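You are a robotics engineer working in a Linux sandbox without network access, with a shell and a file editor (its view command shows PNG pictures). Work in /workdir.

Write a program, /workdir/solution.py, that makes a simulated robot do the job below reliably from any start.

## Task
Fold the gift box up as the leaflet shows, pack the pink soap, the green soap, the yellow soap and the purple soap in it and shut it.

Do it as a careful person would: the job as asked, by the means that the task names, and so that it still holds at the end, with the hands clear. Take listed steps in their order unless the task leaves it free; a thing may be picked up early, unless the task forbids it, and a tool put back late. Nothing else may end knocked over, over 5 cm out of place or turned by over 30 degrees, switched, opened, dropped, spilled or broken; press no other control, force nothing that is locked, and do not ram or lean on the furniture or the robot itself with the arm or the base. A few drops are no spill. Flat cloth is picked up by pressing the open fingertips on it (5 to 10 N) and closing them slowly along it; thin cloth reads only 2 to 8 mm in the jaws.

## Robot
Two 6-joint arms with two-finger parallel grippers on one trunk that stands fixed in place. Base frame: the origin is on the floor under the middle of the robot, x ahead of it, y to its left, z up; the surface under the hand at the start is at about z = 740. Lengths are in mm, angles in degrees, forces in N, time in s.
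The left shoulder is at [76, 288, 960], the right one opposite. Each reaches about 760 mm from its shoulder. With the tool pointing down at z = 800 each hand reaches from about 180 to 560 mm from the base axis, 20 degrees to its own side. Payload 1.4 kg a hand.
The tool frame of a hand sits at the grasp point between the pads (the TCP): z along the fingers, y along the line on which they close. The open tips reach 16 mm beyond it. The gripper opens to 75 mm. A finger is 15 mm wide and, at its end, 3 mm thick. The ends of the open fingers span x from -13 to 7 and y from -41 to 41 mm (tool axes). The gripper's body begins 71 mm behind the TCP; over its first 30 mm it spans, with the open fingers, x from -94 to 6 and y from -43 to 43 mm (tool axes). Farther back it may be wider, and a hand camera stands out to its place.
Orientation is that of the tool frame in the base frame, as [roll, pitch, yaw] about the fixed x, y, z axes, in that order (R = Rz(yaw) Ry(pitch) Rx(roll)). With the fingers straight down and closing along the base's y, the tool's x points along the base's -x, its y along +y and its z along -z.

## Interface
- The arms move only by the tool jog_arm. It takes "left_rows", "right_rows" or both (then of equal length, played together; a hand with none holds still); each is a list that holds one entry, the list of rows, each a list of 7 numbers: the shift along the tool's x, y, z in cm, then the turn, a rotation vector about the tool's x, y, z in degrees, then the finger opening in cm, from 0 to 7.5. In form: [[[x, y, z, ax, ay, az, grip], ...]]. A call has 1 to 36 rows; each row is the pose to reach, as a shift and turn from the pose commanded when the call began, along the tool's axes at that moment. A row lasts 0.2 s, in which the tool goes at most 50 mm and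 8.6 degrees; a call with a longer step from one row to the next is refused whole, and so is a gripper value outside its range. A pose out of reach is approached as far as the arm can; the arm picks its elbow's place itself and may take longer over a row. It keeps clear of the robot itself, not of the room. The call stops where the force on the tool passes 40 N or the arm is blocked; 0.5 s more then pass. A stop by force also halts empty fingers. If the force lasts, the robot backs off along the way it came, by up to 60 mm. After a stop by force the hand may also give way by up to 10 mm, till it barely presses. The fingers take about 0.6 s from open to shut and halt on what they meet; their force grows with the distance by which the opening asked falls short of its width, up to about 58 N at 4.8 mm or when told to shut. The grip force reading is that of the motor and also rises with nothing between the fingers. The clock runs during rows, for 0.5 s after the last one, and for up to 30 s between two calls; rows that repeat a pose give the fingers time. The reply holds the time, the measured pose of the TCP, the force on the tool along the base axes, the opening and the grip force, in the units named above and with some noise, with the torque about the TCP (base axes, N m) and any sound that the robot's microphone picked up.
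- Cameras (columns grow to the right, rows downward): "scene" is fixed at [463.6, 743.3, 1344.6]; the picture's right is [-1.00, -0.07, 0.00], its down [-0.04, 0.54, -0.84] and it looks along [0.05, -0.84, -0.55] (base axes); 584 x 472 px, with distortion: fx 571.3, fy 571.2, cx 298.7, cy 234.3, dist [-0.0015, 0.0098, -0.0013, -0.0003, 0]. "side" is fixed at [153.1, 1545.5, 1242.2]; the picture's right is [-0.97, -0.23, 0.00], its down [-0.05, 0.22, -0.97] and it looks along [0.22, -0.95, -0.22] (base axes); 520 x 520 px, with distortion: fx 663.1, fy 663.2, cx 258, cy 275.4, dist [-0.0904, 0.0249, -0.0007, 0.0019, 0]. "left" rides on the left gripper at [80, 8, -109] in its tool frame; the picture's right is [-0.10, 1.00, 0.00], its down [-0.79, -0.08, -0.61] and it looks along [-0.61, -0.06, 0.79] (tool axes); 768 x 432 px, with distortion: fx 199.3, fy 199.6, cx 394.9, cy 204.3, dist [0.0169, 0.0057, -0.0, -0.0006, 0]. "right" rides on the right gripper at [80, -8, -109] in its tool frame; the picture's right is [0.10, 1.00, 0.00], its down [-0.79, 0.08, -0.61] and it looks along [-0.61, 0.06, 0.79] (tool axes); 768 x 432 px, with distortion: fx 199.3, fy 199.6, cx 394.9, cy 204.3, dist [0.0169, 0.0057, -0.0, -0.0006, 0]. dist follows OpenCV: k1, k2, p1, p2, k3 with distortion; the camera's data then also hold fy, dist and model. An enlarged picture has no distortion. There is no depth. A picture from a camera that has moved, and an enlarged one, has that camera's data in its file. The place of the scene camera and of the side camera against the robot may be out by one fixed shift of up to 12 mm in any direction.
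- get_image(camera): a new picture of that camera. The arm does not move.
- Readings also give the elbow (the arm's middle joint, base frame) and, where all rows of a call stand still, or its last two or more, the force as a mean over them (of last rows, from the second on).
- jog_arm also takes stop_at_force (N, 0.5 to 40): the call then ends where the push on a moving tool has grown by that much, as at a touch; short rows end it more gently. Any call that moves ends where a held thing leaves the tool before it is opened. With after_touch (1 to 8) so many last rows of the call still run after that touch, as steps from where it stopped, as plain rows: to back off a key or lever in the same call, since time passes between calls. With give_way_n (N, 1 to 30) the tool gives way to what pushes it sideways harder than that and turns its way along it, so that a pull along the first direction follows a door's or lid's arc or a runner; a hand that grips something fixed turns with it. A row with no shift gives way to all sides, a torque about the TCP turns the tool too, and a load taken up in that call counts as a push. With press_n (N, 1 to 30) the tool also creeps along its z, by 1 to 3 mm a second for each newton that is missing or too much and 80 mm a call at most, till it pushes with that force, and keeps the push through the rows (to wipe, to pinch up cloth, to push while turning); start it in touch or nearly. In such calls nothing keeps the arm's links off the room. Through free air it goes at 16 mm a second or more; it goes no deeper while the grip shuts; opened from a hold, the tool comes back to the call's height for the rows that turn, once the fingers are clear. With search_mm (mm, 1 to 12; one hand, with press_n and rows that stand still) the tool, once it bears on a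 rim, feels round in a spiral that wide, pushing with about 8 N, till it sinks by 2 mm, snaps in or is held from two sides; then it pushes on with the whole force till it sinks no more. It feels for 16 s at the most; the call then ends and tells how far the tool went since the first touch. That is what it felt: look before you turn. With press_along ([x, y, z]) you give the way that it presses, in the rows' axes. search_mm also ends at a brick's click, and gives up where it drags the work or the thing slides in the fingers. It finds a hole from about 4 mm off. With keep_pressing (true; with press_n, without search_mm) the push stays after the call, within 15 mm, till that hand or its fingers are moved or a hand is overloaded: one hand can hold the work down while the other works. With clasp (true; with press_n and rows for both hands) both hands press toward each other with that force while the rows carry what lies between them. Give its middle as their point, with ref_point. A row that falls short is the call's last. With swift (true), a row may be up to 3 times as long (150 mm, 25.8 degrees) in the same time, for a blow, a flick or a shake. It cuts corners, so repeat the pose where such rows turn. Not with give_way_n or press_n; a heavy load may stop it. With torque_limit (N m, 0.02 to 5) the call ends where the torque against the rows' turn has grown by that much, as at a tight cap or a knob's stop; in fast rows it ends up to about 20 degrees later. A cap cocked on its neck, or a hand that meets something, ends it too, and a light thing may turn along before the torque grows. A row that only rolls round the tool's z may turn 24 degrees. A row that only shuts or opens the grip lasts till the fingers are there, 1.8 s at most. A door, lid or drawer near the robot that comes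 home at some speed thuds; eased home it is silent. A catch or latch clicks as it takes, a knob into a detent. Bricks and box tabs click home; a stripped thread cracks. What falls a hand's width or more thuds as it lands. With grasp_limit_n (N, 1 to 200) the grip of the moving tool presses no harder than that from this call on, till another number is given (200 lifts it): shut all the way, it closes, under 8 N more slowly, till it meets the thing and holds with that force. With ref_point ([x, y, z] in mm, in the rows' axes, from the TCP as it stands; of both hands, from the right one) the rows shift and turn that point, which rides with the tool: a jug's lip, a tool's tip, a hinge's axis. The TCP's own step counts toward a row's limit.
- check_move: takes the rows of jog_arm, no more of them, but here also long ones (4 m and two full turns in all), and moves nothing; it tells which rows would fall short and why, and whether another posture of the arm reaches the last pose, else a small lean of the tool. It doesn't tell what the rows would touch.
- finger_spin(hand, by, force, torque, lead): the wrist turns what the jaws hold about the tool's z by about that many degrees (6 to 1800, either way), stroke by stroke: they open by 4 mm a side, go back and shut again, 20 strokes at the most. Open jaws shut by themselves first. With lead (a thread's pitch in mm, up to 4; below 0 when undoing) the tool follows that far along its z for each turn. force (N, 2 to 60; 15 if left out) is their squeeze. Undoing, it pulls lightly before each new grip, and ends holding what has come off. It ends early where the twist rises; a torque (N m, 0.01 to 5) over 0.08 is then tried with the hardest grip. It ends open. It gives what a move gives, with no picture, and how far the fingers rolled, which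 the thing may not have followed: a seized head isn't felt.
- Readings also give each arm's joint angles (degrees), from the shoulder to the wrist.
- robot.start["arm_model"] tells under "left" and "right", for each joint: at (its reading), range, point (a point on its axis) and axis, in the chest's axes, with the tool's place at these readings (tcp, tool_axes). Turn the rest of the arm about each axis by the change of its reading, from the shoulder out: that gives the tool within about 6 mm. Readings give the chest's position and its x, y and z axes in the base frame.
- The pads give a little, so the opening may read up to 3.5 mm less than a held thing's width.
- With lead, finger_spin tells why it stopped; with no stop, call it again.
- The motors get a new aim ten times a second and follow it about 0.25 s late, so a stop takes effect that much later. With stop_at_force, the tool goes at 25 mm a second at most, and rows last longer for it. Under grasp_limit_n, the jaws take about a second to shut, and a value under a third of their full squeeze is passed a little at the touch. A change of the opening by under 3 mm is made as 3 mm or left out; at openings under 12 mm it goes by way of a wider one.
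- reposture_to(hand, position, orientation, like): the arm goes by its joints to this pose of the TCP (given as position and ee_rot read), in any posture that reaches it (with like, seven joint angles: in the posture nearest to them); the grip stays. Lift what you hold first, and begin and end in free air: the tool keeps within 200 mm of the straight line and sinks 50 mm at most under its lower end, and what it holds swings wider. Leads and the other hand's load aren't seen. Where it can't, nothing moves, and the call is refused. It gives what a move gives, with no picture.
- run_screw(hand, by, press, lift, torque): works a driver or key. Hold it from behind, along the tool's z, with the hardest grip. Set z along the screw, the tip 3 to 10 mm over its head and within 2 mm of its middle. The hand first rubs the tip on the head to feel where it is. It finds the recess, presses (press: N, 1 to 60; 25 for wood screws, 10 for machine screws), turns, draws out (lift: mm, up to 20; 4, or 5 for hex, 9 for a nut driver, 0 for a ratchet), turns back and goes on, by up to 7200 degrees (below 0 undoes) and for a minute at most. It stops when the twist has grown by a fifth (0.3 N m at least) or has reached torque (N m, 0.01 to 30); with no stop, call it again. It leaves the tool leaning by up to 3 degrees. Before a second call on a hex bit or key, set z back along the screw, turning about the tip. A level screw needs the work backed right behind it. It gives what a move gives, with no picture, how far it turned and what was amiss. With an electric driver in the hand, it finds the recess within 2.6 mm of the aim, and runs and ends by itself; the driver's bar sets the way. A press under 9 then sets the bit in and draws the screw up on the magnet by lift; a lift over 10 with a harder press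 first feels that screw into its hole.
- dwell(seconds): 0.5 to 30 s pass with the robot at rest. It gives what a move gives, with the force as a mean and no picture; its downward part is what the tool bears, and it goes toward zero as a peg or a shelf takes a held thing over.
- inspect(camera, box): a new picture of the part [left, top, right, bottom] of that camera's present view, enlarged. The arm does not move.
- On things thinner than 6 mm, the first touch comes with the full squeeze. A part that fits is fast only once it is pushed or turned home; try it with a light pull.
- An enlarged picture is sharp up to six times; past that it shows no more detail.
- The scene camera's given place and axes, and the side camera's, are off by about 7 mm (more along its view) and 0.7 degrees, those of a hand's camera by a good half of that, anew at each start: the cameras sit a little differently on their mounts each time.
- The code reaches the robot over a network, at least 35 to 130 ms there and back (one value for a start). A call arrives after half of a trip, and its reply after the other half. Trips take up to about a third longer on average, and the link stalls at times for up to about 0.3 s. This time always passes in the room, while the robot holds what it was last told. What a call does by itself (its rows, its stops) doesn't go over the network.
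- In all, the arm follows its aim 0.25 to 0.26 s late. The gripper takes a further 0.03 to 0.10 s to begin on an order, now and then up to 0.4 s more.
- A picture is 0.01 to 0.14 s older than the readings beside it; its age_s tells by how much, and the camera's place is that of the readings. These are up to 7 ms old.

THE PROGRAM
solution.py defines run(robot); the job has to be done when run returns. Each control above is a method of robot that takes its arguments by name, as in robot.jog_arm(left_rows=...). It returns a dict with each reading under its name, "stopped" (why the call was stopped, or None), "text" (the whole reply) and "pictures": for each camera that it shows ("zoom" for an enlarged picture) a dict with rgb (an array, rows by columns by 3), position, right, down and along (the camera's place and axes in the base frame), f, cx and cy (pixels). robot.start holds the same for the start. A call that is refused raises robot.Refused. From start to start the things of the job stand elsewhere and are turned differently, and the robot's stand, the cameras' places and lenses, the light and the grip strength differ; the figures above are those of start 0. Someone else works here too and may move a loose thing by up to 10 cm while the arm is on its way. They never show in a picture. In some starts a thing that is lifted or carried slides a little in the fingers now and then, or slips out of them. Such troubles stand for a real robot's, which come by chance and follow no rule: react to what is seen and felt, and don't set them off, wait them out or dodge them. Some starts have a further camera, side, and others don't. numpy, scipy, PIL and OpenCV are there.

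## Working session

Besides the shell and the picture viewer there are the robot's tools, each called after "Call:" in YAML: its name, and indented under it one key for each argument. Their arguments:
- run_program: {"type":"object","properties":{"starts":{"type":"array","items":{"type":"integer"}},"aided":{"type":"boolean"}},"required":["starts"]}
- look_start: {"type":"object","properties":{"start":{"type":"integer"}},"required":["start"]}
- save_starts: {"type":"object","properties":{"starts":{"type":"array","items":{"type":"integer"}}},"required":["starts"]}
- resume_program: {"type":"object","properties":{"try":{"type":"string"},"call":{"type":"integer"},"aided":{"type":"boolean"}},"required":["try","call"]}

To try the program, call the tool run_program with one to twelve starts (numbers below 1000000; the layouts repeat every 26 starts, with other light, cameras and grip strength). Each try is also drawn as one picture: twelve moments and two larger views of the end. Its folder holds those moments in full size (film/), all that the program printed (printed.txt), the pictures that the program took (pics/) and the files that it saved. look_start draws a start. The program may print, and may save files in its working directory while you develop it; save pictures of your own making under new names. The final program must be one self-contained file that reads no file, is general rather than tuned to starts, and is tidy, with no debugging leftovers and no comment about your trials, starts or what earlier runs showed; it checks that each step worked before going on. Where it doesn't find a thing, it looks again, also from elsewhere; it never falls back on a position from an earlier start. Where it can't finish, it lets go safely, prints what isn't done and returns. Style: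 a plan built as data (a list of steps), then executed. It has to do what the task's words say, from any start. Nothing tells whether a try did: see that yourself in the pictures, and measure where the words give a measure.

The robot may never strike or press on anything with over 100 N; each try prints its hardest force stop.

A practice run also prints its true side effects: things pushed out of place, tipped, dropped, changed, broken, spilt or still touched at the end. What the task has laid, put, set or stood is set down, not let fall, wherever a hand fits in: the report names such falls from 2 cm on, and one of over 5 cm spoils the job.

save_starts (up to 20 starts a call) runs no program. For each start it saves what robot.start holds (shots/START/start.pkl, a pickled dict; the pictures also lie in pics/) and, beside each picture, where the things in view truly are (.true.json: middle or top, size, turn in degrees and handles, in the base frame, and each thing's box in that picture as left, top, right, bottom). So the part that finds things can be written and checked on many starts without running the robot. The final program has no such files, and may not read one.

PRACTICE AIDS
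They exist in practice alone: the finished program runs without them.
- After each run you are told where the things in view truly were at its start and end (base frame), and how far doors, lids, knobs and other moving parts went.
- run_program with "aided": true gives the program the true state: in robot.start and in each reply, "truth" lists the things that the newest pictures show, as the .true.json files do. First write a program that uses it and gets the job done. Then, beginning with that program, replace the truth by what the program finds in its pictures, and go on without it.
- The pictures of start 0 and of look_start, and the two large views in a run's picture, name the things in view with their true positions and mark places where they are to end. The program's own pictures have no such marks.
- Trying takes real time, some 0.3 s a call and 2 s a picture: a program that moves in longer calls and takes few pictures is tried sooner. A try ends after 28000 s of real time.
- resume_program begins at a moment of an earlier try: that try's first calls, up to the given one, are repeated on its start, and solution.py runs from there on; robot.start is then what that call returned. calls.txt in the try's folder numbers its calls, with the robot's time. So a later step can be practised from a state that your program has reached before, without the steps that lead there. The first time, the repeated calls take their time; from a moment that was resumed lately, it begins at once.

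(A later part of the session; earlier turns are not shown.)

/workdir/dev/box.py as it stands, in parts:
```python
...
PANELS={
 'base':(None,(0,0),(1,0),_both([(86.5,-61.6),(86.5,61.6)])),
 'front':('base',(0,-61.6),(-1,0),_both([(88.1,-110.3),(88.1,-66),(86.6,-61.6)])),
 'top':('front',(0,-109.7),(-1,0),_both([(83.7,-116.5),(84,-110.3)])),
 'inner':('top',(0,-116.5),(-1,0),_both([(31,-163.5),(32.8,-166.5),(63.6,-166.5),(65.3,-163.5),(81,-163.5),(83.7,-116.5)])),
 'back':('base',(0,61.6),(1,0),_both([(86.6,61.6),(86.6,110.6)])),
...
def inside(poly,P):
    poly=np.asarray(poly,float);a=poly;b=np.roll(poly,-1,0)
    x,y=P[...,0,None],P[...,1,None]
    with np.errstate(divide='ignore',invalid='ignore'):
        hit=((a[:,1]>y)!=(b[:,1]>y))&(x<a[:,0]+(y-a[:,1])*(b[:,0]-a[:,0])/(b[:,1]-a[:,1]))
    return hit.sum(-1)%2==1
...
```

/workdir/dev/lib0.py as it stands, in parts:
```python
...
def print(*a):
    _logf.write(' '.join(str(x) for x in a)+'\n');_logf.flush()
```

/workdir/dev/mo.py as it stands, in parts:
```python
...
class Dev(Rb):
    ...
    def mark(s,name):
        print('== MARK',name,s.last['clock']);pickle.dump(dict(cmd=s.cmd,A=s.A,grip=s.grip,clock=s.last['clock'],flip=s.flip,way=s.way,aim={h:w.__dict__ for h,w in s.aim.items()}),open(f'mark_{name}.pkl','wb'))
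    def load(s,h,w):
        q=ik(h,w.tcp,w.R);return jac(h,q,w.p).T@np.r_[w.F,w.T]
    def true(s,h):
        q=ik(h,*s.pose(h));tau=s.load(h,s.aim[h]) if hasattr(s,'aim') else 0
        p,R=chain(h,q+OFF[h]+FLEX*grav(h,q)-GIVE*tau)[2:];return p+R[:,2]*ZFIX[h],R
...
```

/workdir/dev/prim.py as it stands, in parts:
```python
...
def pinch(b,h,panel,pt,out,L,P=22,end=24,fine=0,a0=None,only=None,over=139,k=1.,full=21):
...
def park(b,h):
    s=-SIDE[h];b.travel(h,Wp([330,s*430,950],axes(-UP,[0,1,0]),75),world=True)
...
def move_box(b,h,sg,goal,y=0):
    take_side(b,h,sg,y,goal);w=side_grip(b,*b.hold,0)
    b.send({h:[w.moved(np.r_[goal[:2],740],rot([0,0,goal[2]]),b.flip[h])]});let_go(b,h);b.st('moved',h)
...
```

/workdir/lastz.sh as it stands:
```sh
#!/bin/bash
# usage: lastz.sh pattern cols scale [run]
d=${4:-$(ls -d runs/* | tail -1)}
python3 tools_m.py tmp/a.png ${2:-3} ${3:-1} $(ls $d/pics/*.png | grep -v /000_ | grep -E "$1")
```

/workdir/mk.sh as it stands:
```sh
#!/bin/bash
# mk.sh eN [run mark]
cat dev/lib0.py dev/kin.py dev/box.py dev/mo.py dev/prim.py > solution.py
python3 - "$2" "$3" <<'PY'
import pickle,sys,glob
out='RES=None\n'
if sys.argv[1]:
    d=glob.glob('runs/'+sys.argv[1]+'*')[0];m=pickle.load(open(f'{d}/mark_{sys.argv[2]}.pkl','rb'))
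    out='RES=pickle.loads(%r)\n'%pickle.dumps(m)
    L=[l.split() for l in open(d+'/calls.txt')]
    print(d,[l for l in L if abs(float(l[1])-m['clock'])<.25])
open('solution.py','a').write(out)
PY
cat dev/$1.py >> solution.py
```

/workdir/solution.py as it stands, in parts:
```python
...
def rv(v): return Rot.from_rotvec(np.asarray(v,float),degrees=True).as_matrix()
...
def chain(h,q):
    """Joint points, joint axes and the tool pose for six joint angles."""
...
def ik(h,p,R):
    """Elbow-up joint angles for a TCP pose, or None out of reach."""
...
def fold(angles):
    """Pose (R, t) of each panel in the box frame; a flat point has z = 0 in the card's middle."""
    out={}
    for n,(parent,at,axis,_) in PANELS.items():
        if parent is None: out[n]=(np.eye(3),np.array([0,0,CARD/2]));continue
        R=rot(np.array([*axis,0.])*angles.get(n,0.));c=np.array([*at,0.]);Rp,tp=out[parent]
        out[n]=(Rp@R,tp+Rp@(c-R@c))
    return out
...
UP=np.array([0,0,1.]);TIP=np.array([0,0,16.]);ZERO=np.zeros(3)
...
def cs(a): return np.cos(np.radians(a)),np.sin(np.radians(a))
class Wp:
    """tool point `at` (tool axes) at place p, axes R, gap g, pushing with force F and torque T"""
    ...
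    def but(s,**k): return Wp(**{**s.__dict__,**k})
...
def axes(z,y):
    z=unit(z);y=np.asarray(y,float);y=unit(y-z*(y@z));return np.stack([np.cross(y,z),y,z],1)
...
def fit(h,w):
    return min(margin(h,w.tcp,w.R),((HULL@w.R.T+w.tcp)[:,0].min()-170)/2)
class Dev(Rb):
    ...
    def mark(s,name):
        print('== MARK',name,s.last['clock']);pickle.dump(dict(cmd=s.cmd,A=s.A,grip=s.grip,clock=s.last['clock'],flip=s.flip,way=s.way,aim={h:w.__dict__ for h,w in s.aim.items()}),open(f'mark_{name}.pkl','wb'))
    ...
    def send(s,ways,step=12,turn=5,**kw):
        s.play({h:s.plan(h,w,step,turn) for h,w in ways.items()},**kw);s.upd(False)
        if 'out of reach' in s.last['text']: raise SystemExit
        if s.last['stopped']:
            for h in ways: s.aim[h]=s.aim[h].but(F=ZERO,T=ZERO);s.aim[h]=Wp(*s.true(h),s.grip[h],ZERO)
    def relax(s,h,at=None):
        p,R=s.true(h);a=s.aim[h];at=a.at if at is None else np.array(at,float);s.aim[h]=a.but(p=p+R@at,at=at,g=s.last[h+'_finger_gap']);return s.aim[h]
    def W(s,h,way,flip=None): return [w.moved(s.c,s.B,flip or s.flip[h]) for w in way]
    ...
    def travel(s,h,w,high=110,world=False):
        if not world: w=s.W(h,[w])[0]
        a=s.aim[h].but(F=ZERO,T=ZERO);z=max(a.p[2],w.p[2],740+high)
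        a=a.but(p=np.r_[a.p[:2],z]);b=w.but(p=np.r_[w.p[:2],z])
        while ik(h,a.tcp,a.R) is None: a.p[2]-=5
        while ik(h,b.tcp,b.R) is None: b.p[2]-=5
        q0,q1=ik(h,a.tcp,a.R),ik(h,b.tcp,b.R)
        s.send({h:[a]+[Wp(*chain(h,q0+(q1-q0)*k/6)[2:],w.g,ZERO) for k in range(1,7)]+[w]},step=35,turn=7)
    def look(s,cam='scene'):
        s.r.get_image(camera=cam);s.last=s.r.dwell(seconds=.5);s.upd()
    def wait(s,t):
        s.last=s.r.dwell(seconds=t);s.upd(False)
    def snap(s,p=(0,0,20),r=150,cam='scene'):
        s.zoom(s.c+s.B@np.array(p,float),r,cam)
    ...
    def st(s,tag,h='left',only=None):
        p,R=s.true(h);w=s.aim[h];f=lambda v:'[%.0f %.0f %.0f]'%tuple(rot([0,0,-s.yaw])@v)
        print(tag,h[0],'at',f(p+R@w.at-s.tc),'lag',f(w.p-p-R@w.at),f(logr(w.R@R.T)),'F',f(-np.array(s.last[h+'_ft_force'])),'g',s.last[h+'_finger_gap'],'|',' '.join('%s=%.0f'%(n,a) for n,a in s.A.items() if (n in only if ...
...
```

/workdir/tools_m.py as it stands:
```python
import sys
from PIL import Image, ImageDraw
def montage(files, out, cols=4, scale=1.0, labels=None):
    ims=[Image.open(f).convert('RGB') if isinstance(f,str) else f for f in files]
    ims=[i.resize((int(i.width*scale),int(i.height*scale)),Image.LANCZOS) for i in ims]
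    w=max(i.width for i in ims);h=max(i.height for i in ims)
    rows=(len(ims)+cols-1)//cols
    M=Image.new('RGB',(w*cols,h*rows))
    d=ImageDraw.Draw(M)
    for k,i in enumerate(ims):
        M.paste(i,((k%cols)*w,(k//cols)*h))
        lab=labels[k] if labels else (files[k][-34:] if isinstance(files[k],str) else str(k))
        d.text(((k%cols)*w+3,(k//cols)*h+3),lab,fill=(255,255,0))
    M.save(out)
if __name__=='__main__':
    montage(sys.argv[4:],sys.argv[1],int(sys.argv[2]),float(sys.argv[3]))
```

View /workdir/start0/pics/000_scene.png

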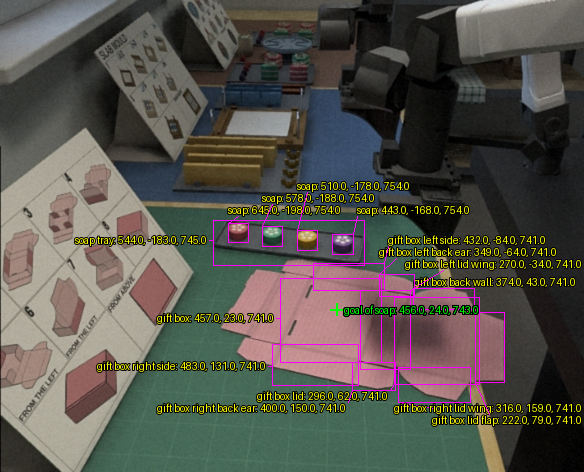

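```bash
cd /workdir; ls; ls runs/034*; ls runs/034*/pics | head -30; cat runs/034*/log.txt; python3 -c "
import json;d=json.load(open('shots/22/pics/000_scene.true.json'));
for t in d if isinstance(d,list) else d.values(): print(t)" | cut -c1-330
```

```text
dev
lastz.sh
mk.sh
pics
runs
shots
solution.py
start0
tmp
tools_m.py
calls.txt
film
film.png
hist.pkl
log.txt
pics
printed.txt
solution.py
124_scene.json
124_scene.png
137_scene.json
137_scene.png
139_scene.json
139_scene.png
152_scene.json
152_scene.png
  ear (126.19999999999999, -1, -10, 0.2, 128.2)
grip l at [-81 82 25] lag [-1 2 1] [0 -0 -0] F [-1 -9 -4] g 2.0 | side-=84 bear-=20 | 381 155 -92 
turned l at [-63 35 25] lag [-3 6 2] [1 -0 -0] F [-2 1 -7] g 2.0 | side-=85 bear-=123 | 375 162 -97 
off l at [-56 67 73] lag [1 -1 -1] [-0 0 0] F [0 1 1] g 30.0 | side-=79 bear-=70 | 378 167 -97 
  ear (152.0, 1, 0, 69.6, 152)
grip l at [-61 52 25] lag [-0 6 2] [2 -0 0] F [1 -3 -7] g 2.0 | side-=79 bear-=91 | 378 167 -97 1
turned l at [-60 38 25] lag [-7 4 1] [2 1 -1] F [-1 1 -6] g 2.0 | side-=79 bear-=115 | 344 217 -133 
off l at [-63 68 72] lag [0 -1 0] [-0 -0 0] F [-0 0 0] g 30.4 | side-=79 bear-=62 | 352 216 -127 
0.0
[{'name': 'gift box', 'centre': [401.0, 130.0, 741.0], 'size': [173.0, 123.0, 3.0], 'yaw': -90.0, 'tilt': 0, 'foot_top_z': [740.0, 743.0], 'box': [202, 199, 313, 285]}, {'name': 'soap', 'centre': [421.0, -88.0, 754.0], 'size': [38.0, 38.0, 20.0], 'yaw': 79.0, 'tilt': 0, 'foot_top_z': [744.0, 764.0], 'box': [168, 306, 193, 333]},
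```

```bash
cd /workdir
sed -i 's#dev/prim.py > solution.py#dev/prim.py dev/two.py > solution.py#' mk.sh
cat > dev/two.py <<'E'
OTHER={'left':'right','right':'left'}
def balls(h,w):
    q=ik(h,w.tcp,w.R)
    if q is None: return None
    P=chain(h,q)[0];g=w.g/2
    T=[(x,s*(y+k*g),z,r) for s in(-1,1) for x,y,z,r,k in((0,1,8,8,1),(-11,3,-12,17,1),(-24,7,-38,27,1),(-68,8,-66,24,1),(-14,8,-66,22,1),(-72,30,-84,22,0),(-14,30,-84,22,0))]
    T=np.array(T+[(-44,0,-120,40),(-44,0,-166,42),(80,0,-109,30),(30,0,-115,22)])
    arm=[(*(P[i]+(P[i+1]-P[i])*t),r) for i,r,n in((3,42,2),(2,38,5),(1,42,4)) for t in np.arange(n)/n]
    return np.vstack([np.c_[T[:,:3]@w.R.T+w.tcp,T[:,3]],arm])
def apart(A,B):
    if A is None or B is None: return -99.
    return (np.linalg.norm(A[:,None,:3]-B[None,:,:3],axis=2)-A[:,None,3]-B[None,:,3]).min()
def tilted(az,a,spin):
    """axes of a hand whose top leans by a toward azimuth az; spin = azimuth of the closing line before leaning"""
    return rv(np.array([-cs(az)[1],cs(az)[0],0])*a)@axes(-UP,[*cs(spin),0])
NIB=np.array([(x,s*y,z) for s in(-1,1) for x,y,z in((-6,2.5,0),(6,2.5,0),(-18,5.2,-15),(6,5.2,-15))])
def touch(A,panel,uv,R,off=0.):
    Q,t=fold(A)[panel];n=Q[:,2];V=NIB@R.T;mid=V.mean(0)-R[:,2]*(V.mean(0)@R[:,2])
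    V=V-mid;return Wp(t+Q@[*uv,0]-mid-n*(1.4+off+(V@n).max()),R,0)
def score(b,h,way,other=None):
    ws=b.W(h,way,1);m=min(20,*[fit(h,w) for w in ws])
    if other is not None and m>0: m=min(m,*[apart(balls(h,w),other)/1.5 for w in ws])
    return m
def hold(b,h,pt,az,leans=(15,25,35),P=20,spins=range(0,360,30)):
    o=max((score(b,h,[Wp(pt,tilted(az+d,a,s),0)])-.2*abs(a-25)-.05*abs(d),d,a,s) for d in(-40,-20,0,20,40) if len(leans)>1 or d==0 for a in leans for s in spins);print('  hold',o)
    w=Wp([*pt[:2],2.8],tilted(az+o[1],o[2],o[3]),0);w.p[2]+=-(NIB[[0,1,4,5]]@w.R.T)[:,2].min();b.flip[h]=1
    b.travel(h,w.but(p=w.p+UP*70));b.run(h,[w.but(p=w.p+UP*8),w,w.but(F=-UP*P)],step=15);b.st('hold',h,[])
def unhold(b,h):
    w=b.relax(h);b.send({h:[w.but(F=ZERO),w.but(F=ZERO,p=w.p+UP*80)]},step=25)
def ear2(b,h,n,end=152):
    sg=1 if n[-1]=='+' else -1;fb=-1 if n[0]=='f' else 1;sd='side'+n[-1];a0=b.A[n];oth=balls(OTHER[h],b.aim[OTHER[h]])
    def way(R,k):
        T=lambda a,**kw:touch({**b.A,n:a},n,(sg*117,fb*98),R,**kw)
        return [T(a0,off=10)]+[T(a) for a in np.linspace(a0,end,k)],T
    o=max((score(b,h,way(tilted(az,a,s),4)[0],oth)-.15*a,az,a,s) for a in(0,12,24) for az in(range(0,360,45) if a else [0]) for s in range(0,360,45));print('  ear',o)
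    ws,T=way(tilted(*o[1:]),14);b.flip[h]=1
    b.travel(h,ws[0].but(p=ws[0].p+UP*40));b.run(h,ws);b.wait(3);b.st('swept',h,[n,sd]);b.snap((sg*60,fb*60,20),70)
    back=[T(a) for a in np.linspace(end,80,8)];b.run(h,back+[back[-1].but(p=back[-1].p+UP*45)]);b.r.get_image(camera='scene');b.wait(.5);b.st('off',h,[n,sd])
E
cat > dev/e9.py <<'E'
def run(robot):
    b=Dev(robot)
    move_box(b,'left',-1,(400,145,-45));b.look();move_box(b,'left',-1,(400,145,0));b.look();b.mark('moved')
    hold(b,'left',(0,130,0),110)
    for n in('fear-','fear+'): ear2(b,'right',n)
    unhold(b,'left');park(b,'right');park(b,'left');b.look()
    hold(b,'right',(0,-130,0),-120)
    for n in('bear-','bear+'): ear2(b,'left',n)
    unhold(b,'right');park(b,'left');park(b,'right');b.look();b.st('ears');b.mark('ears');b.snap()
E
./mk.sh e9 032 sides
```

```text
runs/032_start22 [['96', '162.6', 's', 'dwell']]
```

Call:
resume_program:
  try: "032_start22"
  call: 96
  aided: true

```text
start 22: the program ran to its end; ended at 315 s after 64 calls; force stops 0; side effects: rounds tray was pushed out of place; picture: runs/035_start22/film.png
truly, at the start (base frame, mm): gift box middle [401.0, 130.0, 741.0], turned -90.0 degrees; soap middle [421.0, -88.0, 754.0], turned 79.0 degrees; gift box inside top [403.0, 130.0, 743.0], turned -90.0 degrees; soap middle [488.0, -101.0, 754.0], turned 119.0 degrees; soap middle [554.0, -113.0, 754.0], turned 159.0 degrees; soap middle [621.0, -126.0, 754.0], turned -161.0 degrees; gift box front wall middle [316.0, 130.0, 741.0], turned to -0.0 degrees (shut 90.0, open 0.0); gift box left front ear middle [314.0, 241.0, 741.0], turned to -0.0 degrees (shut 90.0, open 0.0); gift box left side middle [402.0, 241.0, 741.0], turned to -0.0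 degrees (shut 90.0, open 0.0); gift box wall top middle [288.0, 130.0, 741.0], turned to -0.0 degrees (shut 90.0, open 0.0); gift box inner wall middle [261.0, 130.0, 741.0], turned to -0.0 degrees (shut 90.0, open 0.0); gift box back wall middle [487.0, 130.0, 741.0], turned to -0.0 degrees (shut 90.0, open 0.0); gift box left back ear middle [487.0, 240.0, 741.0], turned to 0.0 degrees (shut 90.0, open 0.0); gift box right front ear middle [314.0, 20.0, 741.0], turned to -0.0 degrees (shut 90.0, open 0.0); gift box right side middle [401.0, 19.0, 741.0], turned to -0.0 degrees (shut 90.0, open 0.0); soap tray middle [521.0, -107.0, 745.0], turned -101.0 degrees
truly, at the end (base frame, mm): gift box middle [414.0, 144.0, 742.0], turned -4.0 degrees; soap middle [500.0, -79.0, 754.0], turned 67.0 degrees; gift box inside top [414.0, 145.0, 743.0], turned -4.0 degrees; soap middle [563.0, -106.0, 754.0], turned 107.0 degrees; soap middle [626.0, -132.0, 754.0], turned 147.0 degrees; soap middle [688.0, -158.0, 754.0], turned -173.0 degrees; gift box lid flap middle [431.0, 385.0, 742.0], turned to 0.0 degrees (shut 90.0, open 0.0); gift box left lid wing middle [326.0, 319.0, 742.0], turned to 0.1 degrees (shut 90.0, open 0.0); washcloth middle [426.0, 567.0, 761.0], its own corners [[472.0, 511.0, 743.0], [384.0, 571.0, 743.0], [355.0, 681.0, 749.0], [551.0, 571.0, 745.0]], 40% lying open; gift box lid middle [426.0, 309.0, 742.0], turned to 0.1 degrees (shut 90.0, open 0.0); gift box left back ear middle [331.0, 235.0, 765.0], turned to 0.1 degrees (shut 90.0, open 0.0); wing nut middle [511.0, -400.0, 758.0], turned 180.0 degrees; wing nut middle [511.0, -450.0, 758.0], turned 180.0 degrees; wing nut middle [511.0, -350.0, 758.0], turned 180.0 degrees; wing nut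 middle [511.0, -500.0, 758.0], turned 180.0 degrees; gift box back wall middle [420.0, 229.0, 742.0], turned to -0.1 degrees (shut 90.0, open 0.0)
truly, parts that move: gift box front wall turns from 90 (shut) to 0 (open) degrees: -0 at the start, -0.8 to 0.2 on the way, 0 at the end; gift box left front ear turns from 90 (shut) to 0 (open) degrees: -0 at the start, -2.2 to 0.7 on the way, -2.2 at the end; gift box left side turns from 90 (shut) to 0 (open) degrees: -0 at the start, -0 to 119.1 on the way, 82.4 at the end; gift box wall top turns from 90 (shut) to 0 (open) degrees: -0 at the start, -0.3 to 0.5 on the way, -0.3 at the end; gift box inner wall turns from 90 (shut) to 0 (open) degrees: -0 at the start, -0 to 0.8 on the way, 0.3 at the end; gift box back wall turns from 90 (shut) to 0 (open) degrees: -0 at the start, -0.2 to 0.4 on the way, -0.1 at the end; gift box left back ear turns from 90 (shut) to 0 (open) degrees: 0 at the start, -1.3 to 1.2 on the way, 0.1 at the end; gift box right front ear turns from 90 (shut) to 0 (open) degrees: -0 at the start, -0 to 140.4 on the way, 80.4 at the end
```

```bash
cd /workdir; d=$(ls -d runs/* | tail -1); echo $d; cat $d/log.txt; ./lastz.sh zoom 3 0.6
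```

```text
runs/035_start22
  take 30.0 0
took l at [-89 -2 24] lag [0 2 3] [0 -0 0] F [1 1 -1] g 2.0 | side+=78 side-=88 | 380 155 -92 
moved l at [-91 2 76] lag [-2 -1 -0] [-0 0 0] F [-0 0 2] g 29.8 | side+=78 side-=79 | 400 138 -46 
  take 12.46584633921718 10
took l at [-91 -0 24] lag [1 -0 3] [0 -0 0] F [3 1 -1] g 2.0 | side+=78 side-=88 | 401 135 -47 
moved l at [-94 -7 76] lag [-0 0 -1] [0 -0 0] F [0 -1 2] g 30.0 | side+=78 side-=79 | 404 141 -1 
== MARK moved 195.2
  hold (20.0, 0, 25, 180)
hold l at [-2 129 4] lag [2 1 2] [1 -1 -0] F [1 -2 -28] g 0.0 | side+=78 side-=79 | 404 141 -1 
  ear (18.2, 270, 12, 180)
swept r at [-74 -37 38] lag [7 7 -3] [2 -1 0] F [1 2 -1] g 0.0 | side-=118 fear-=1 | 404 141 -1 
off r at [-41 -79 54] lag [2 -2 2] [-0 -1 0] F [1 -0 0] g 0.0 | side-=80 fear-=0 | 404 141 -1 
  ear (16.4, 270, 24, 225)
swept r at [70 -35 35] lag [1 7 1] [1 -1 1] F [2 2 -1] g 0.0 | side+=70 fear+=140 | 404 141 -1 
off r at [66 -79 88] lag [-2 1 -0] [0 -0 0] F [1 -0 1] g 0.0 | side+=68 fear+=80 | 404 141 -1 
  hold (20.0, 0, 25, 210)
hold r at [-1 -129 -1] lag [1 -0 6] [0 0 -1] F [6 4 -32] g 0.0 | side+=68 side-=80 fear+=80 | 404 140 -1 
  ear (18.2, 135, 12, 0)
swept l at [-76 42 35] lag [13 -9 1] [-2 -2 -1] F [-1 -0 -1] g 0.0 | side-=119 bear-=1 | 404 140 -1 
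off l at [-54 71 55] lag [0 5 -1] [1 -1 -0] F [1 1 1] g 0.0 | side-=82 bear-=0 | 414 143 -4 
  ear (20.0, 0, 0, 135)
swept l at [64 29 40] lag [-1 -5 -1] [-1 0 0] F [3 -1 -2] g 0.0 | side+=76 bear+=145 | 414 143 -4 
off l at [42 77 83] lag [-0 -2 2] [-0 0 -0] F [-1 -1 0] g 0.0 | side+=75 bear+=83 | 414 143 -4 
ears l at [-105 279 208] lag [1 1 2] [-0 -0 -0] F [-2 -1 0] g 74.8 | side+=75 side-=82 fear+=80 bear+=83 | 414 144 -4 
== MARK ears 314.5
```

View /workdir/runs/035_start22/film.png

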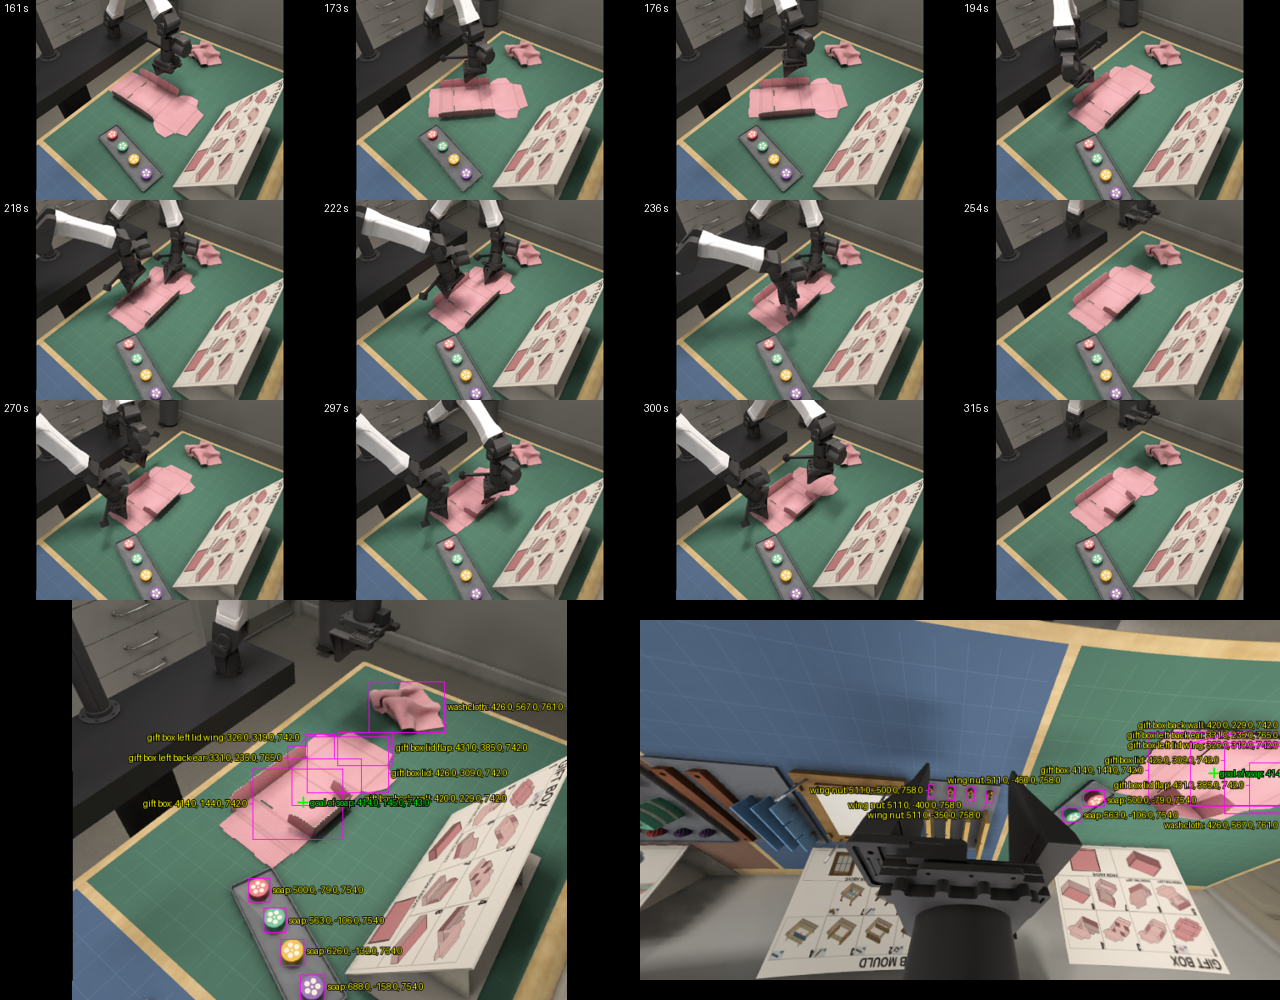

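View /workdir/tmp/a.png

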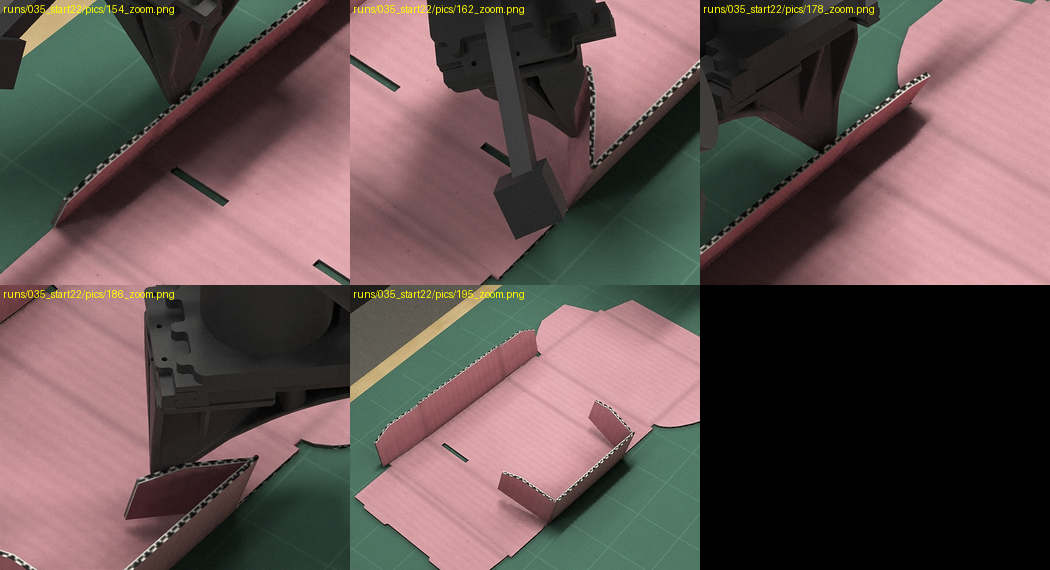

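```bash
cd /workdir; python3 - <<'E'
s=open('dev/two.py').read()
a=s.index('NIB=');b=s.index('def score')
s=s[:a]+'''NIB=np.array([(x,s*(2.5+.18*d),-d) for d in range(0,48,3) for s in(-1,1) for x in(-6-.85*d,6)])
def touch(A,panel,uv,R,off=0.,g=0):
    """closed hand whose tip is by the point uv of a panel's outer face, just touching the panel"""
    Q,t=fold(A)[panel];V=NIB@R.T@Q;on=inside(PANELS[panel][3],V[:,:2]+uv);on[:4]=True;k=np.flatnonzero(on)[V[on,2].argmax()]
    w=Wp(t+Q@[*uv,-1.4-off-V[k,2]],R,g);w.at_uv=V[k,:2]+uv;return w
'''+s[b:]
s=s.replace('NIB[[0,1,4,5]]','NIB[:4]')
a=s.index('def ear2')
s=s[:a]+'''def ear2(b,h,n,end=152):
    sg=1 if n[-1]=='+' else -1;fb=-1 if n[0]=='f' else 1;sd='side'+n[-1];a0=b.A[n];oth=balls(OTHER[h],b.aim[OTHER[h]]);far=112 if fb<0 else 108
    def way(R,k):
        T=lambda a,s=None,**kw:touch({**b.A,n:a,sd:s or np.interp(a,[0,10,90,150],[b.A[sd],84,82,76])},n,(sg*np.interp(a,[30,120],[104,114]),fb*np.interp(a,[0,70],[far,100])),R,**kw)
        return [T(a0,off=10)]+[T(a) for a in np.linspace(a0,end,k)],T
    def value(R):
        ws,T=way(R,4);lev=lambda u:(abs(u[0])-86.5)/(abs(u[1])-58)
        return score(b,h,ws,oth)-25*max(lev(T(5,87).at_uv),lev(T(25,87).at_uv))-8*lev(T(end).at_uv)
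    o=max((value(tilted(az,a,s))-.1*a,az,a,s) for a in(12,24) for az in range(0,360,45) for s in range(0,360,45))
    ws,T=way(tilted(*o[1:]),14);b.flip[h]=1;print('  ear',o,T(5,87).at_uv,T(25,87).at_uv,T(end).at_uv)
    b.travel(h,ws[0].but(p=ws[0].p+UP*50));b.run(h,ws[:3],step=5);b.st('begun',h,[n,sd]);b.run(h,ws[3:]);b.wait(3);b.st('swept',h,[n,sd])
    back=[T(a) for a in np.linspace(end,80,8)];b.run(h,back+[back[-1].but(p=back[-1].p+UP*45)]);b.r.get_image(camera='scene');b.wait(.5);b.st('off',h,[n,sd])
'''
open('dev/two.py','w').write(s)
E
cat > dev/e9.py <<'E'
def run(robot):
    b=Dev(robot)
    hold(b,'left',(0,130,0),110)
    for n in('fear-','fear+'): ear2(b,'right',n)
    unhold(b,'left');park(b,'right');park(b,'left');b.look()
    hold(b,'right',(0,-130,0),-120)
    for n in('bear-','bear+'): ear2(b,'left',n)
    unhold(b,'right');park(b,'left');b.look();b.st('ears');b.mark('ears')
    for k in range(4):
        a=b.A['top']+b.A['inner']
        if a>28: break
        pinch(b,'right','inner',(0,-115,0),(0,-1,0),48.5,P=25,a0=a,only=['front','top','inner'],k=1.3,over=150,full=99)
    b.mark('inner');b.snap()
E
./mk.sh e9 035 moved
```

```text
runs/035_start22 [['116', '195.2', 's', 'dwell']]
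```

Call:
resume_program:
  try: "035_start22"
  call: 116
  aided: true

```text
start 22: the program crashed; ended at 206 s after 4 calls; force stops 0; side effects: rounds tray was pushed out of place; gift box lid is still touched; picture: runs/036_start22/film.png
truly, at the start (base frame, mm): gift box middle [401.0, 130.0, 741.0], turned -90.0 degrees; soap middle [421.0, -88.0, 754.0], turned 79.0 degrees; gift box inside top [403.0, 130.0, 743.0], turned -90.0 degrees; soap middle [488.0, -101.0, 754.0], turned 119.0 degrees; soap middle [554.0, -113.0, 754.0], turned 159.0 degrees; soap middle [621.0, -126.0, 754.0], turned -161.0 degrees; gift box front wall middle [316.0, 130.0, 741.0], turned to -0.0 degrees (shut 90.0, open 0.0); gift box left front ear middle [314.0, 241.0, 741.0], turned to -0.0 degrees (shut 90.0, open 0.0); gift box left side middle [402.0, 241.0, 741.0], turned to -0.0 degrees (shut 90.0, open 0.0); gift box wall top middle [288.0, 130.0, 741.0], turned to -0.0 degrees (shut 90.0, open 0.0); gift box inner wall middle [261.0, 130.0, 741.0], turned to -0.0 degrees (shut 90.0, open 0.0); gift box back wall middle [487.0, 130.0, 741.0], turned to -0.0 degrees (shut 90.0, open 0.0); gift box left back ear middle [487.0, 240.0, 741.0], turned to 0.0 degrees (shut 90.0, open 0.0); gift box right front ear middle [314.0, 20.0, 741.0], turned to -0.0 degrees (shut 90.0, open 0.0); gift box right side middle [401.0, 19.0, 741.0], turned to -0.0 degrees (shut 90.0, open 0.0); soap tray middle [521.0, -107.0, 745.0], turned -101.0 degrees
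truly, at the end (base frame, mm): gift box middle [404.0, 141.0, 742.0], turned -1.0 degrees; soap middle [498.0, -79.0, 754.0], turned 67.0 degrees; gift box inside top [404.0, 143.0, 743.0], turned -1.0 degrees; soap middle [561.0, -105.0, 754.0], turned 107.0 degrees; soap middle [624.0, -131.0, 754.0], turned 147.0 degrees; soap middle [687.0, -157.0, 754.0], turned -173.0 degrees; gift box lid middle [408.0, 307.0, 741.0], turned to 0.1 degrees (shut 90.0, open 0.0); gift box back wall middle [406.0, 227.0, 741.0], turned to -0.1 degrees (shut 90.0, open 0.0); gift box left back ear middle [315.0, 228.0, 765.0], turned to 0.2 degrees (shut 90.0, open 0.0); gift box right back ear middle [497.0, 224.0, 765.0], turned to 0.1 degrees (shut 90.0, open 0.0); gift box left lid wing middle [308.0, 312.0, 742.0], turned to 0.1 degrees (shut 90.0, open 0.0); gift box right lid wing middle [507.0, 308.0, 742.0], turned to 0.3 degrees (shut 90.0, open 0.0); gift box lid flap middle [409.0, 383.0, 741.0], turned to 0.0 degrees (shut 90.0, open 0.0); gift box left side middle [313.0, 143.0, 765.0], turned to 78.7 degrees (shut 90.0, open 0.0); gift box right side middle [495.0, 139.0, 765.0], turned to 78.0 degrees (shut 90.0, open 0.0); gift box front wall middle [402.0, 55.0, 742.0], turned to 0.0 degrees (shut 90.0, open 0.0)
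truly, parts that move: gift box front wall turns from 90 (shut) to 0 (open) degrees: -0 at the start, -0 to 0.2 on the way, 0 at the end; gift box left front ear turns from 90 (shut) to 0 (open) degrees: -0 at the start, -0 to 0.2 on the way, 0.2 at the end; gift box left side turns from 90 (shut) to 0 (open) degrees: -0 at the start, -0 to 88 on the way, 78.7 at the end; gift box wall top turns from 90 (shut) to 0 (open) degrees: -0 at the start, -0 to -0 on the way, -0 at the end; gift box inner wall turns from 90 (shut) to 0 (open) degrees: -0 at the start, -0 to -0 on the way, 0 at the end; gift box back wall turns from 90 (shut) to 0 (open) degrees: -0 at the start, -0.2 to 0.4 on the way, -0.1 at the end; gift box left back ear turns from 90 (shut) to 0 (open) degrees: 0 at the start, 0 to 0.2 on the way, 0.2 at the end; gift box right front ear turns from 90 (shut) to 0 (open) degrees: -0 at the start, -0 to 0.1 on the way, 0.1 at the end
Traceback (most recent call last):
  File "solution.py", line 415, in run
    for n in('fear-','fear+'): ear2(b,'right',n)
                               ~~~~^^^^^^^^^^^^^
  File "solution.py", line 409, in ear2
    b.travel(h,ws[0].but(p=ws[0].p+UP*50));b.run(h,ws[:3],step=5);b.st('begun',h,[n,sd]);b.run(h,ws[3:]);b.wait(3);b.st('swept',h,[n,sd])
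               ~~~~~~~~~^^^^^^^^^^^^^^^^^
  File "solution.py", line 228, in but
    def but(s,**k): return Wp(**{**s.__dict__,**k})
                           ~~^^^^^^^^^^^^^^^^^^^^^^
TypeError: Wp.__init__() got an unexpected keyword argument 'at_uv'
```

```bash
cd /workdir; d=$(ls -d runs/* | tail -1); echo $d; cat $d/log.txt; ./lastz.sh zoom 3 0.6
```

```text
runs/036_start22
  hold (20.0, 0, 25, 180)
hold l at [-4 128 3] lag [4 2 2] [1 -1 -0] F [2 -3 -27] g 0.0 | side+=78 side-=79 | 404 141 -1 
  ear (np.float64(4.4558769730553145), 315, 12, 45) [-107.  -118.1] [-107.  -117.9] [-116.6  -99.5]
Traceback (most recent call last):
  File "/workdir/tools_m.py", line 16, in <module>
    montage(sys.argv[4:],sys.argv[1],int(sys.argv[2]),float(sys.argv[3]))
    ~~~~~~~^^^^^^^^^^^^^^^^^^^^^^^^^^^^^^^^^^^^^^^^^^^^^^^^^^^^^^^^^^^^^^
  File "/workdir/tools_m.py", line 6, in montage
    w=max(i.width for i in ims);h=max(i.height for i in ims)
ValueError: max() iterable argument is empty
```

```bash
cd /workdir; sed -i 's/def but(s,\*\*k): return Wp(\*\*{\*\*s.__dict__,\*\*k})/def but(s,**k): return Wp(**{**{n:getattr(s,n) for n in("p","R","g","at","F","T")},**k})/; s/aim={h:w.__dict__ for h,w in s.aim.items()}/aim={h:w.but().__dict__ for h,w in s.aim.items()}/' dev/mo.py; ./mk.sh e9 035 moved
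```

```text
runs/035_start22 [['116', '195.2', 's', 'dwell']]
```

Call:
resume_program:
  try: "035_start22"
  call: 116
  aided: true

```text
start 22: the program ran to its end; ended at 313 s after 43 calls; force stops 0; side effects: rounds tray was pushed out of place; picture: runs/037_start22/film.png
truly, at the start (base frame, mm): gift box middle [401.0, 130.0, 741.0], turned -90.0 degrees; soap middle [421.0, -88.0, 754.0], turned 79.0 degrees; gift box inside top [403.0, 130.0, 743.0], turned -90.0 degrees; soap middle [488.0, -101.0, 754.0], turned 119.0 degrees; soap middle [554.0, -113.0, 754.0], turned 159.0 degrees; soap middle [621.0, -126.0, 754.0], turned -161.0 degrees; gift box front wall middle [316.0, 130.0, 741.0], turned to -0.0 degrees (shut 90.0, open 0.0); gift box left front ear middle [314.0, 241.0, 741.0], turned to -0.0 degrees (shut 90.0, open 0.0); gift box left side middle [402.0, 241.0, 741.0], turned to -0.0 degrees (shut 90.0, open 0.0); gift box wall top middle [288.0, 130.0, 741.0], turned to -0.0 degrees (shut 90.0, open 0.0); gift box inner wall middle [261.0, 130.0, 741.0], turned to -0.0 degrees (shut 90.0, open 0.0); gift box back wall middle [487.0, 130.0, 741.0], turned to -0.0 degrees (shut 90.0, open 0.0); gift box left back ear middle [487.0, 240.0, 741.0], turned to 0.0 degrees (shut 90.0, open 0.0); gift box right front ear middle [314.0, 20.0, 741.0], turned to -0.0 degrees (shut 90.0, open 0.0); gift box right side middle [401.0, 19.0, 741.0], turned to -0.0 degrees (shut 90.0, open 0.0); soap tray middle [521.0, -107.0, 745.0], turned -101.0 degrees
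truly, at the end (base frame, mm): gift box middle [404.0, 141.0, 742.0], turned -1.0 degrees; soap middle [499.0, -79.0, 754.0], turned 67.0 degrees; gift box inside top [404.0, 143.0, 743.0], turned -1.0 degrees; soap middle [562.0, -105.0, 754.0], turned 107.0 degrees; soap middle [624.0, -131.0, 754.0], turned 147.0 degrees; soap middle [687.0, -157.0, 754.0], turned -173.0 degrees; gift box inner wall middle [401.0, 1.0, 742.0], turned to 0.2 degrees (shut 90.0, open 0.0); gift box wall top middle [402.0, 28.0, 742.0], turned to -0.3 degrees (shut 90.0, open 0.0); gift box front wall middle [402.0, 55.0, 742.0], turned to 0.0 degrees (shut 90.0, open 0.0); gift box left front ear middle [335.0, 80.0, 774.0], turned to 81.6 degrees (shut 90.0, open 0.0); gift box right front ear middle [472.0, 77.0, 775.0], turned to 81.8 degrees (shut 90.0, open 0.0); gift box left side middle [310.0, 143.0, 764.0], turned to 69.5 degrees (shut 90.0, open 0.0); gift box right side middle [500.0, 139.0, 764.0], turned to 67.8 degrees (shut 90.0, open 0.0); gift box left back ear middle [336.0, 205.0, 773.0], turned to 82.1 degrees (shut 90.0, open 0.0); gift box right back ear middle [476.0, 200.0, 774.0], turned to 85.0 degrees (shut 90.0, open 0.0); gift box lid flap middle [410.0, 383.0, 742.0], turned to 0.0 degrees (shut 90.0, open 0.0)
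truly, parts that move: gift box front wall turns from 90 (shut) to 0 (open) degrees: -0 at the start, -0.4 to 0.3 on the way, 0 at the end; gift box left front ear turns from 90 (shut) to 0 (open) degrees: -0 at the start, -0 to 142.8 on the way, 81.6 at the end; gift box left side turns from 90 (shut) to 0 (open) degrees: -0 at the start, -0 to 79.3 on the way, 69.5 at the end; gift box wall top turns from 90 (shut) to 0 (open) degrees: -0 at the start, -0.3 to 0.3 on the way, -0.3 at the end; gift box inner wall turns from 90 (shut) to 0 (open) degrees: -0 at the start, -0 to 0.5 on the way, 0.2 at the end; gift box back wall turns from 90 (shut) to 0 (open) degrees: -0 at the start, -0.5 to 0.1 on the way, -0.1 at the end; gift box left back ear turns from 90 (shut) to 0 (open) degrees: 0 at the start, 0 to 143.5 on the way, 82.1 at the end; gift box right front ear turns from 90 (shut) to 0 (open) degrees: -0 at the start, -0 to 143.1 on the way, 81.8 at the end
```

```bash
cd /workdir; d=$(ls -d runs/* | tail -1); echo $d; cat $d/log.txt; ./lastz.sh zoom 3 0.8
```

```text
runs/037_start22
  hold (20.0, 0, 25, 180)
hold l at [-4 128 3] lag [4 2 2] [1 -1 -0] F [2 -3 -27] g 0.0 | side+=78 side-=79 | 404 141 -1 
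  ear (np.float64(4.4558769730553145), 315, 12, 45) [-107.  -118.1] [-107.  -117.9] [-116.6  -99.5]
begun r at [-92 -114 17] lag [3 2 2] [1 -1 -0] F [4 2 1] g 0.0 | side-=79 fear-=16 | 404 141 -1 
swept r at [-68 -27 32] lag [-0 2 3] [0 -0 0] F [-1 -0 0] g 0.0 | side-=69 fear-=143 | 404 141 -1 
off r at [-50 -74 75] lag [-0 0 -0] [-0 -0 0] F [2 -1 1] g 0.0 | side-=69 fear-=82 | 404 141 -1 
  ear (np.float64(-2.6734972716073173), 225, 24, 45) [ 119.9 -118.3] [ 117.4 -117.8] [116.4 -95.1]
begun r at [94 -115 16] lag [-2 3 3] [0 0 0] F [-0 1 -1] g 0.0 | side+=78 fear+=11 | 404 141 -1 
swept r at [68 -29 34] lag [1 5 0] [1 -0 0] F [2 1 -0] g 0.0 | side+=67 fear+=143 | 404 141 -1 
off r at [51 -72 75] lag [-1 -1 -0] [0 -0 0] F [-0 -1 1] g 0.0 | side+=67 fear+=82 | 404 141 -1 
  hold (20.0, 0, 25, 210)
hold r at [-2 -129 -0] lag [2 -1 5] [0 0 -0] F [7 5 -33] g 0.0 | side+=67 side-=69 fear+=82 fear-=82 | 404 141 -1 
  ear (np.float64(0.08299655224271518), 90, 24, 135) [-104.7  112.9] [-104.7  113. ] [-116.4   99.4]
begun l at [-89 109 18] lag [3 -2 1] [-0 -0 0] F [1 -1 -2] g 0.0 | side-=79 bear-=15 | 404 141 -1 1
swept l at [-65 27 33] lag [-2 -3 2] [-1 1 0] F [-1 -1 0] g 0.0 | side-=70 bear-=144 | 404 141 -1 
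off l at [-49 71 75] lag [-1 1 -0] [-0 0 0] F [1 0 2] g 0.0 | side-=70 bear-=82 | 404 141 -1 
  ear (np.float64(-2.824164789746499), 135, 24, 135) [117.4 113.3] [114.9 113.5] [116.4  95.1]
begun l at [94 108 18] lag [-2 0 1] [0 1 -0] F [-4 1 1] g 0.0 | side+=82 bear+=13 | 404 141 -1 
swept l at [68 25 32] lag [2 -2 1] [-0 -0 0] F [2 -1 -0] g 0.0 | side+=68 bear+=148 | 404 141 -1 
off l at [49 73 74] lag [1 -0 1] [-0 -0 -0] F [0 -0 -0] g 0.0 | side+=68 bear+=85 | 404 141 -1 
ears l at [-81 286 210] lag [1 2 -0] [0 -0 -0] F [-2 -0 -0] g 74.8 | side+=68 side-=70 fear+=82 fear-=82 bear+=85 bear-=82 | 404 141 -1 
== MARK ears 313.3
   flips {1: -16, -1: -99}
UNREACHABLE right [404.3   8.2 863.8] [  45.2   34.1   86.6   52.7   86.7 -123.5]
Traceback (most recent call last):
  File "/workdir/tools_m.py", line 16, in <module>
    montage(sys.argv[4:],sys.argv[1],int(sys.argv[2]),float(sys.argv[3]))
    ~~~~~~~^^^^^^^^^^^^^^^^^^^^^^^^^^^^^^^^^^^^^^^^^^^^^^^^^^^^^^^^^^^^^^
  File "/workdir/tools_m.py", line 6, in montage
    w=max(i.width for i in ims);h=max(i.height for i in ims)
ValueError: max() iterable argument is empty
```

```bash
cd /workdir
cat >> dev/two.py <<'E'
def roll(b,h,x=-10):
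    a0=b.A['top']+b.A['inner'];only=['front','top','inner','side+','side-','fear+','fear-']
    def ang(f,a): return dict(front=f,top=min(a*.6,90),inner=a-min(a*.6,90))
    def Rr(l,t,f): return tilted(-90,l,90+f*90+90)@rv([0,t,0])
    def ways(t,f):
        R=Rr(30,t,f);T=lambda fr,a,**k:touch(ang(fr,a),'inner',(x,-147),R,**k)
        w=T(0,a0);w0=w.but(p=[x,-185,max(7,w.p[2]-3)])
        up=[w0,w]+[T(fr,a0+12*min(1,fr/20)) for fr in np.linspace(10,92,9)]
        sgn=np.sign(R[1,1]);over=[]
        for a,l,more in((a0+12,30,22),(70,28,16),(90,25,5),(105,20,0),(120,15,-2),(135,10,-3),(150,5,-3),(165,2,-4),(180,0,-4)):
            Q,p=fold(ang(90,a))['inner'];P=p+Q@[x,-146,-1.4];g=(P[1]+63)/cs(l)[0]
            if a<80: g=50
            over.append(Wp(P,Rr(l,t,f),g+more,(0,sgn*(g+max(0,more))/2,16)))
        return up,over
    oth=balls(OTHER[h],b.aim[OTHER[h]])
    o=max((score(b,h,sum(ways(t,f),[]),oth)-.2*abs(t),t,f) for t in range(-30,31,10) for f in(0,2));print('roll',o)
    up,over=ways(*o[1:]);b.flip[h]=1
    def note(t,snap=1):
        b.st(t,h,only)
        if snap: b.snap((0,-70,35),75);b.wait(.5)
    b.travel(h,up[0].but(p=up[0].p+UP*60));b.run(h,up[:2]);note('under');b.run(h,up[2:6],step=8);note('half');b.run(h,up[6:],step=8);note('up')
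    b.run(h,over[:3],step=8);note('over')
    b.run(h,over[3:6],step=4,grasp_limit_n=25);note('135');b.run(h,over[6:],step=4);note('180')
    w=over[-1];b.run(h,[w.but(g=0,F=-UP*5)]*3,grasp_limit_n=45);note('shut')
    w=b.relax(h,TIP);b.send({h:[w.but(g=30,F=ZERO)]},grasp_limit_n=200);b.send({h:[w.but(g=30,F=ZERO,p=w.p+UP*70)]},step=25);note('off')
E
cat > dev/e9.py <<'E'
def run(robot):
    b=Dev(robot);park(b,'right')
    for k in range(4):
        a=b.A['top']+b.A['inner']
        if a>26: break
        pinch(b,'left','inner',(0,-115,0),(0,-1,0),48.5,P=25,a0=a,only=['front','top','inner'],k=1.3,over=150,full=99)
    b.snap();b.wait(.5);b.mark('inner')
    hold(b,'left',(0,15,0),90,leans=(22,),spins=(90,270))
    roll(b,'right');unhold(b,'left');b.look();b.st('rolled');b.mark('rolled')
E
./mk.sh e9 037 ears
```

```text
runs/037_start22 [['159', '313.3', 's', 'dwell']]
```

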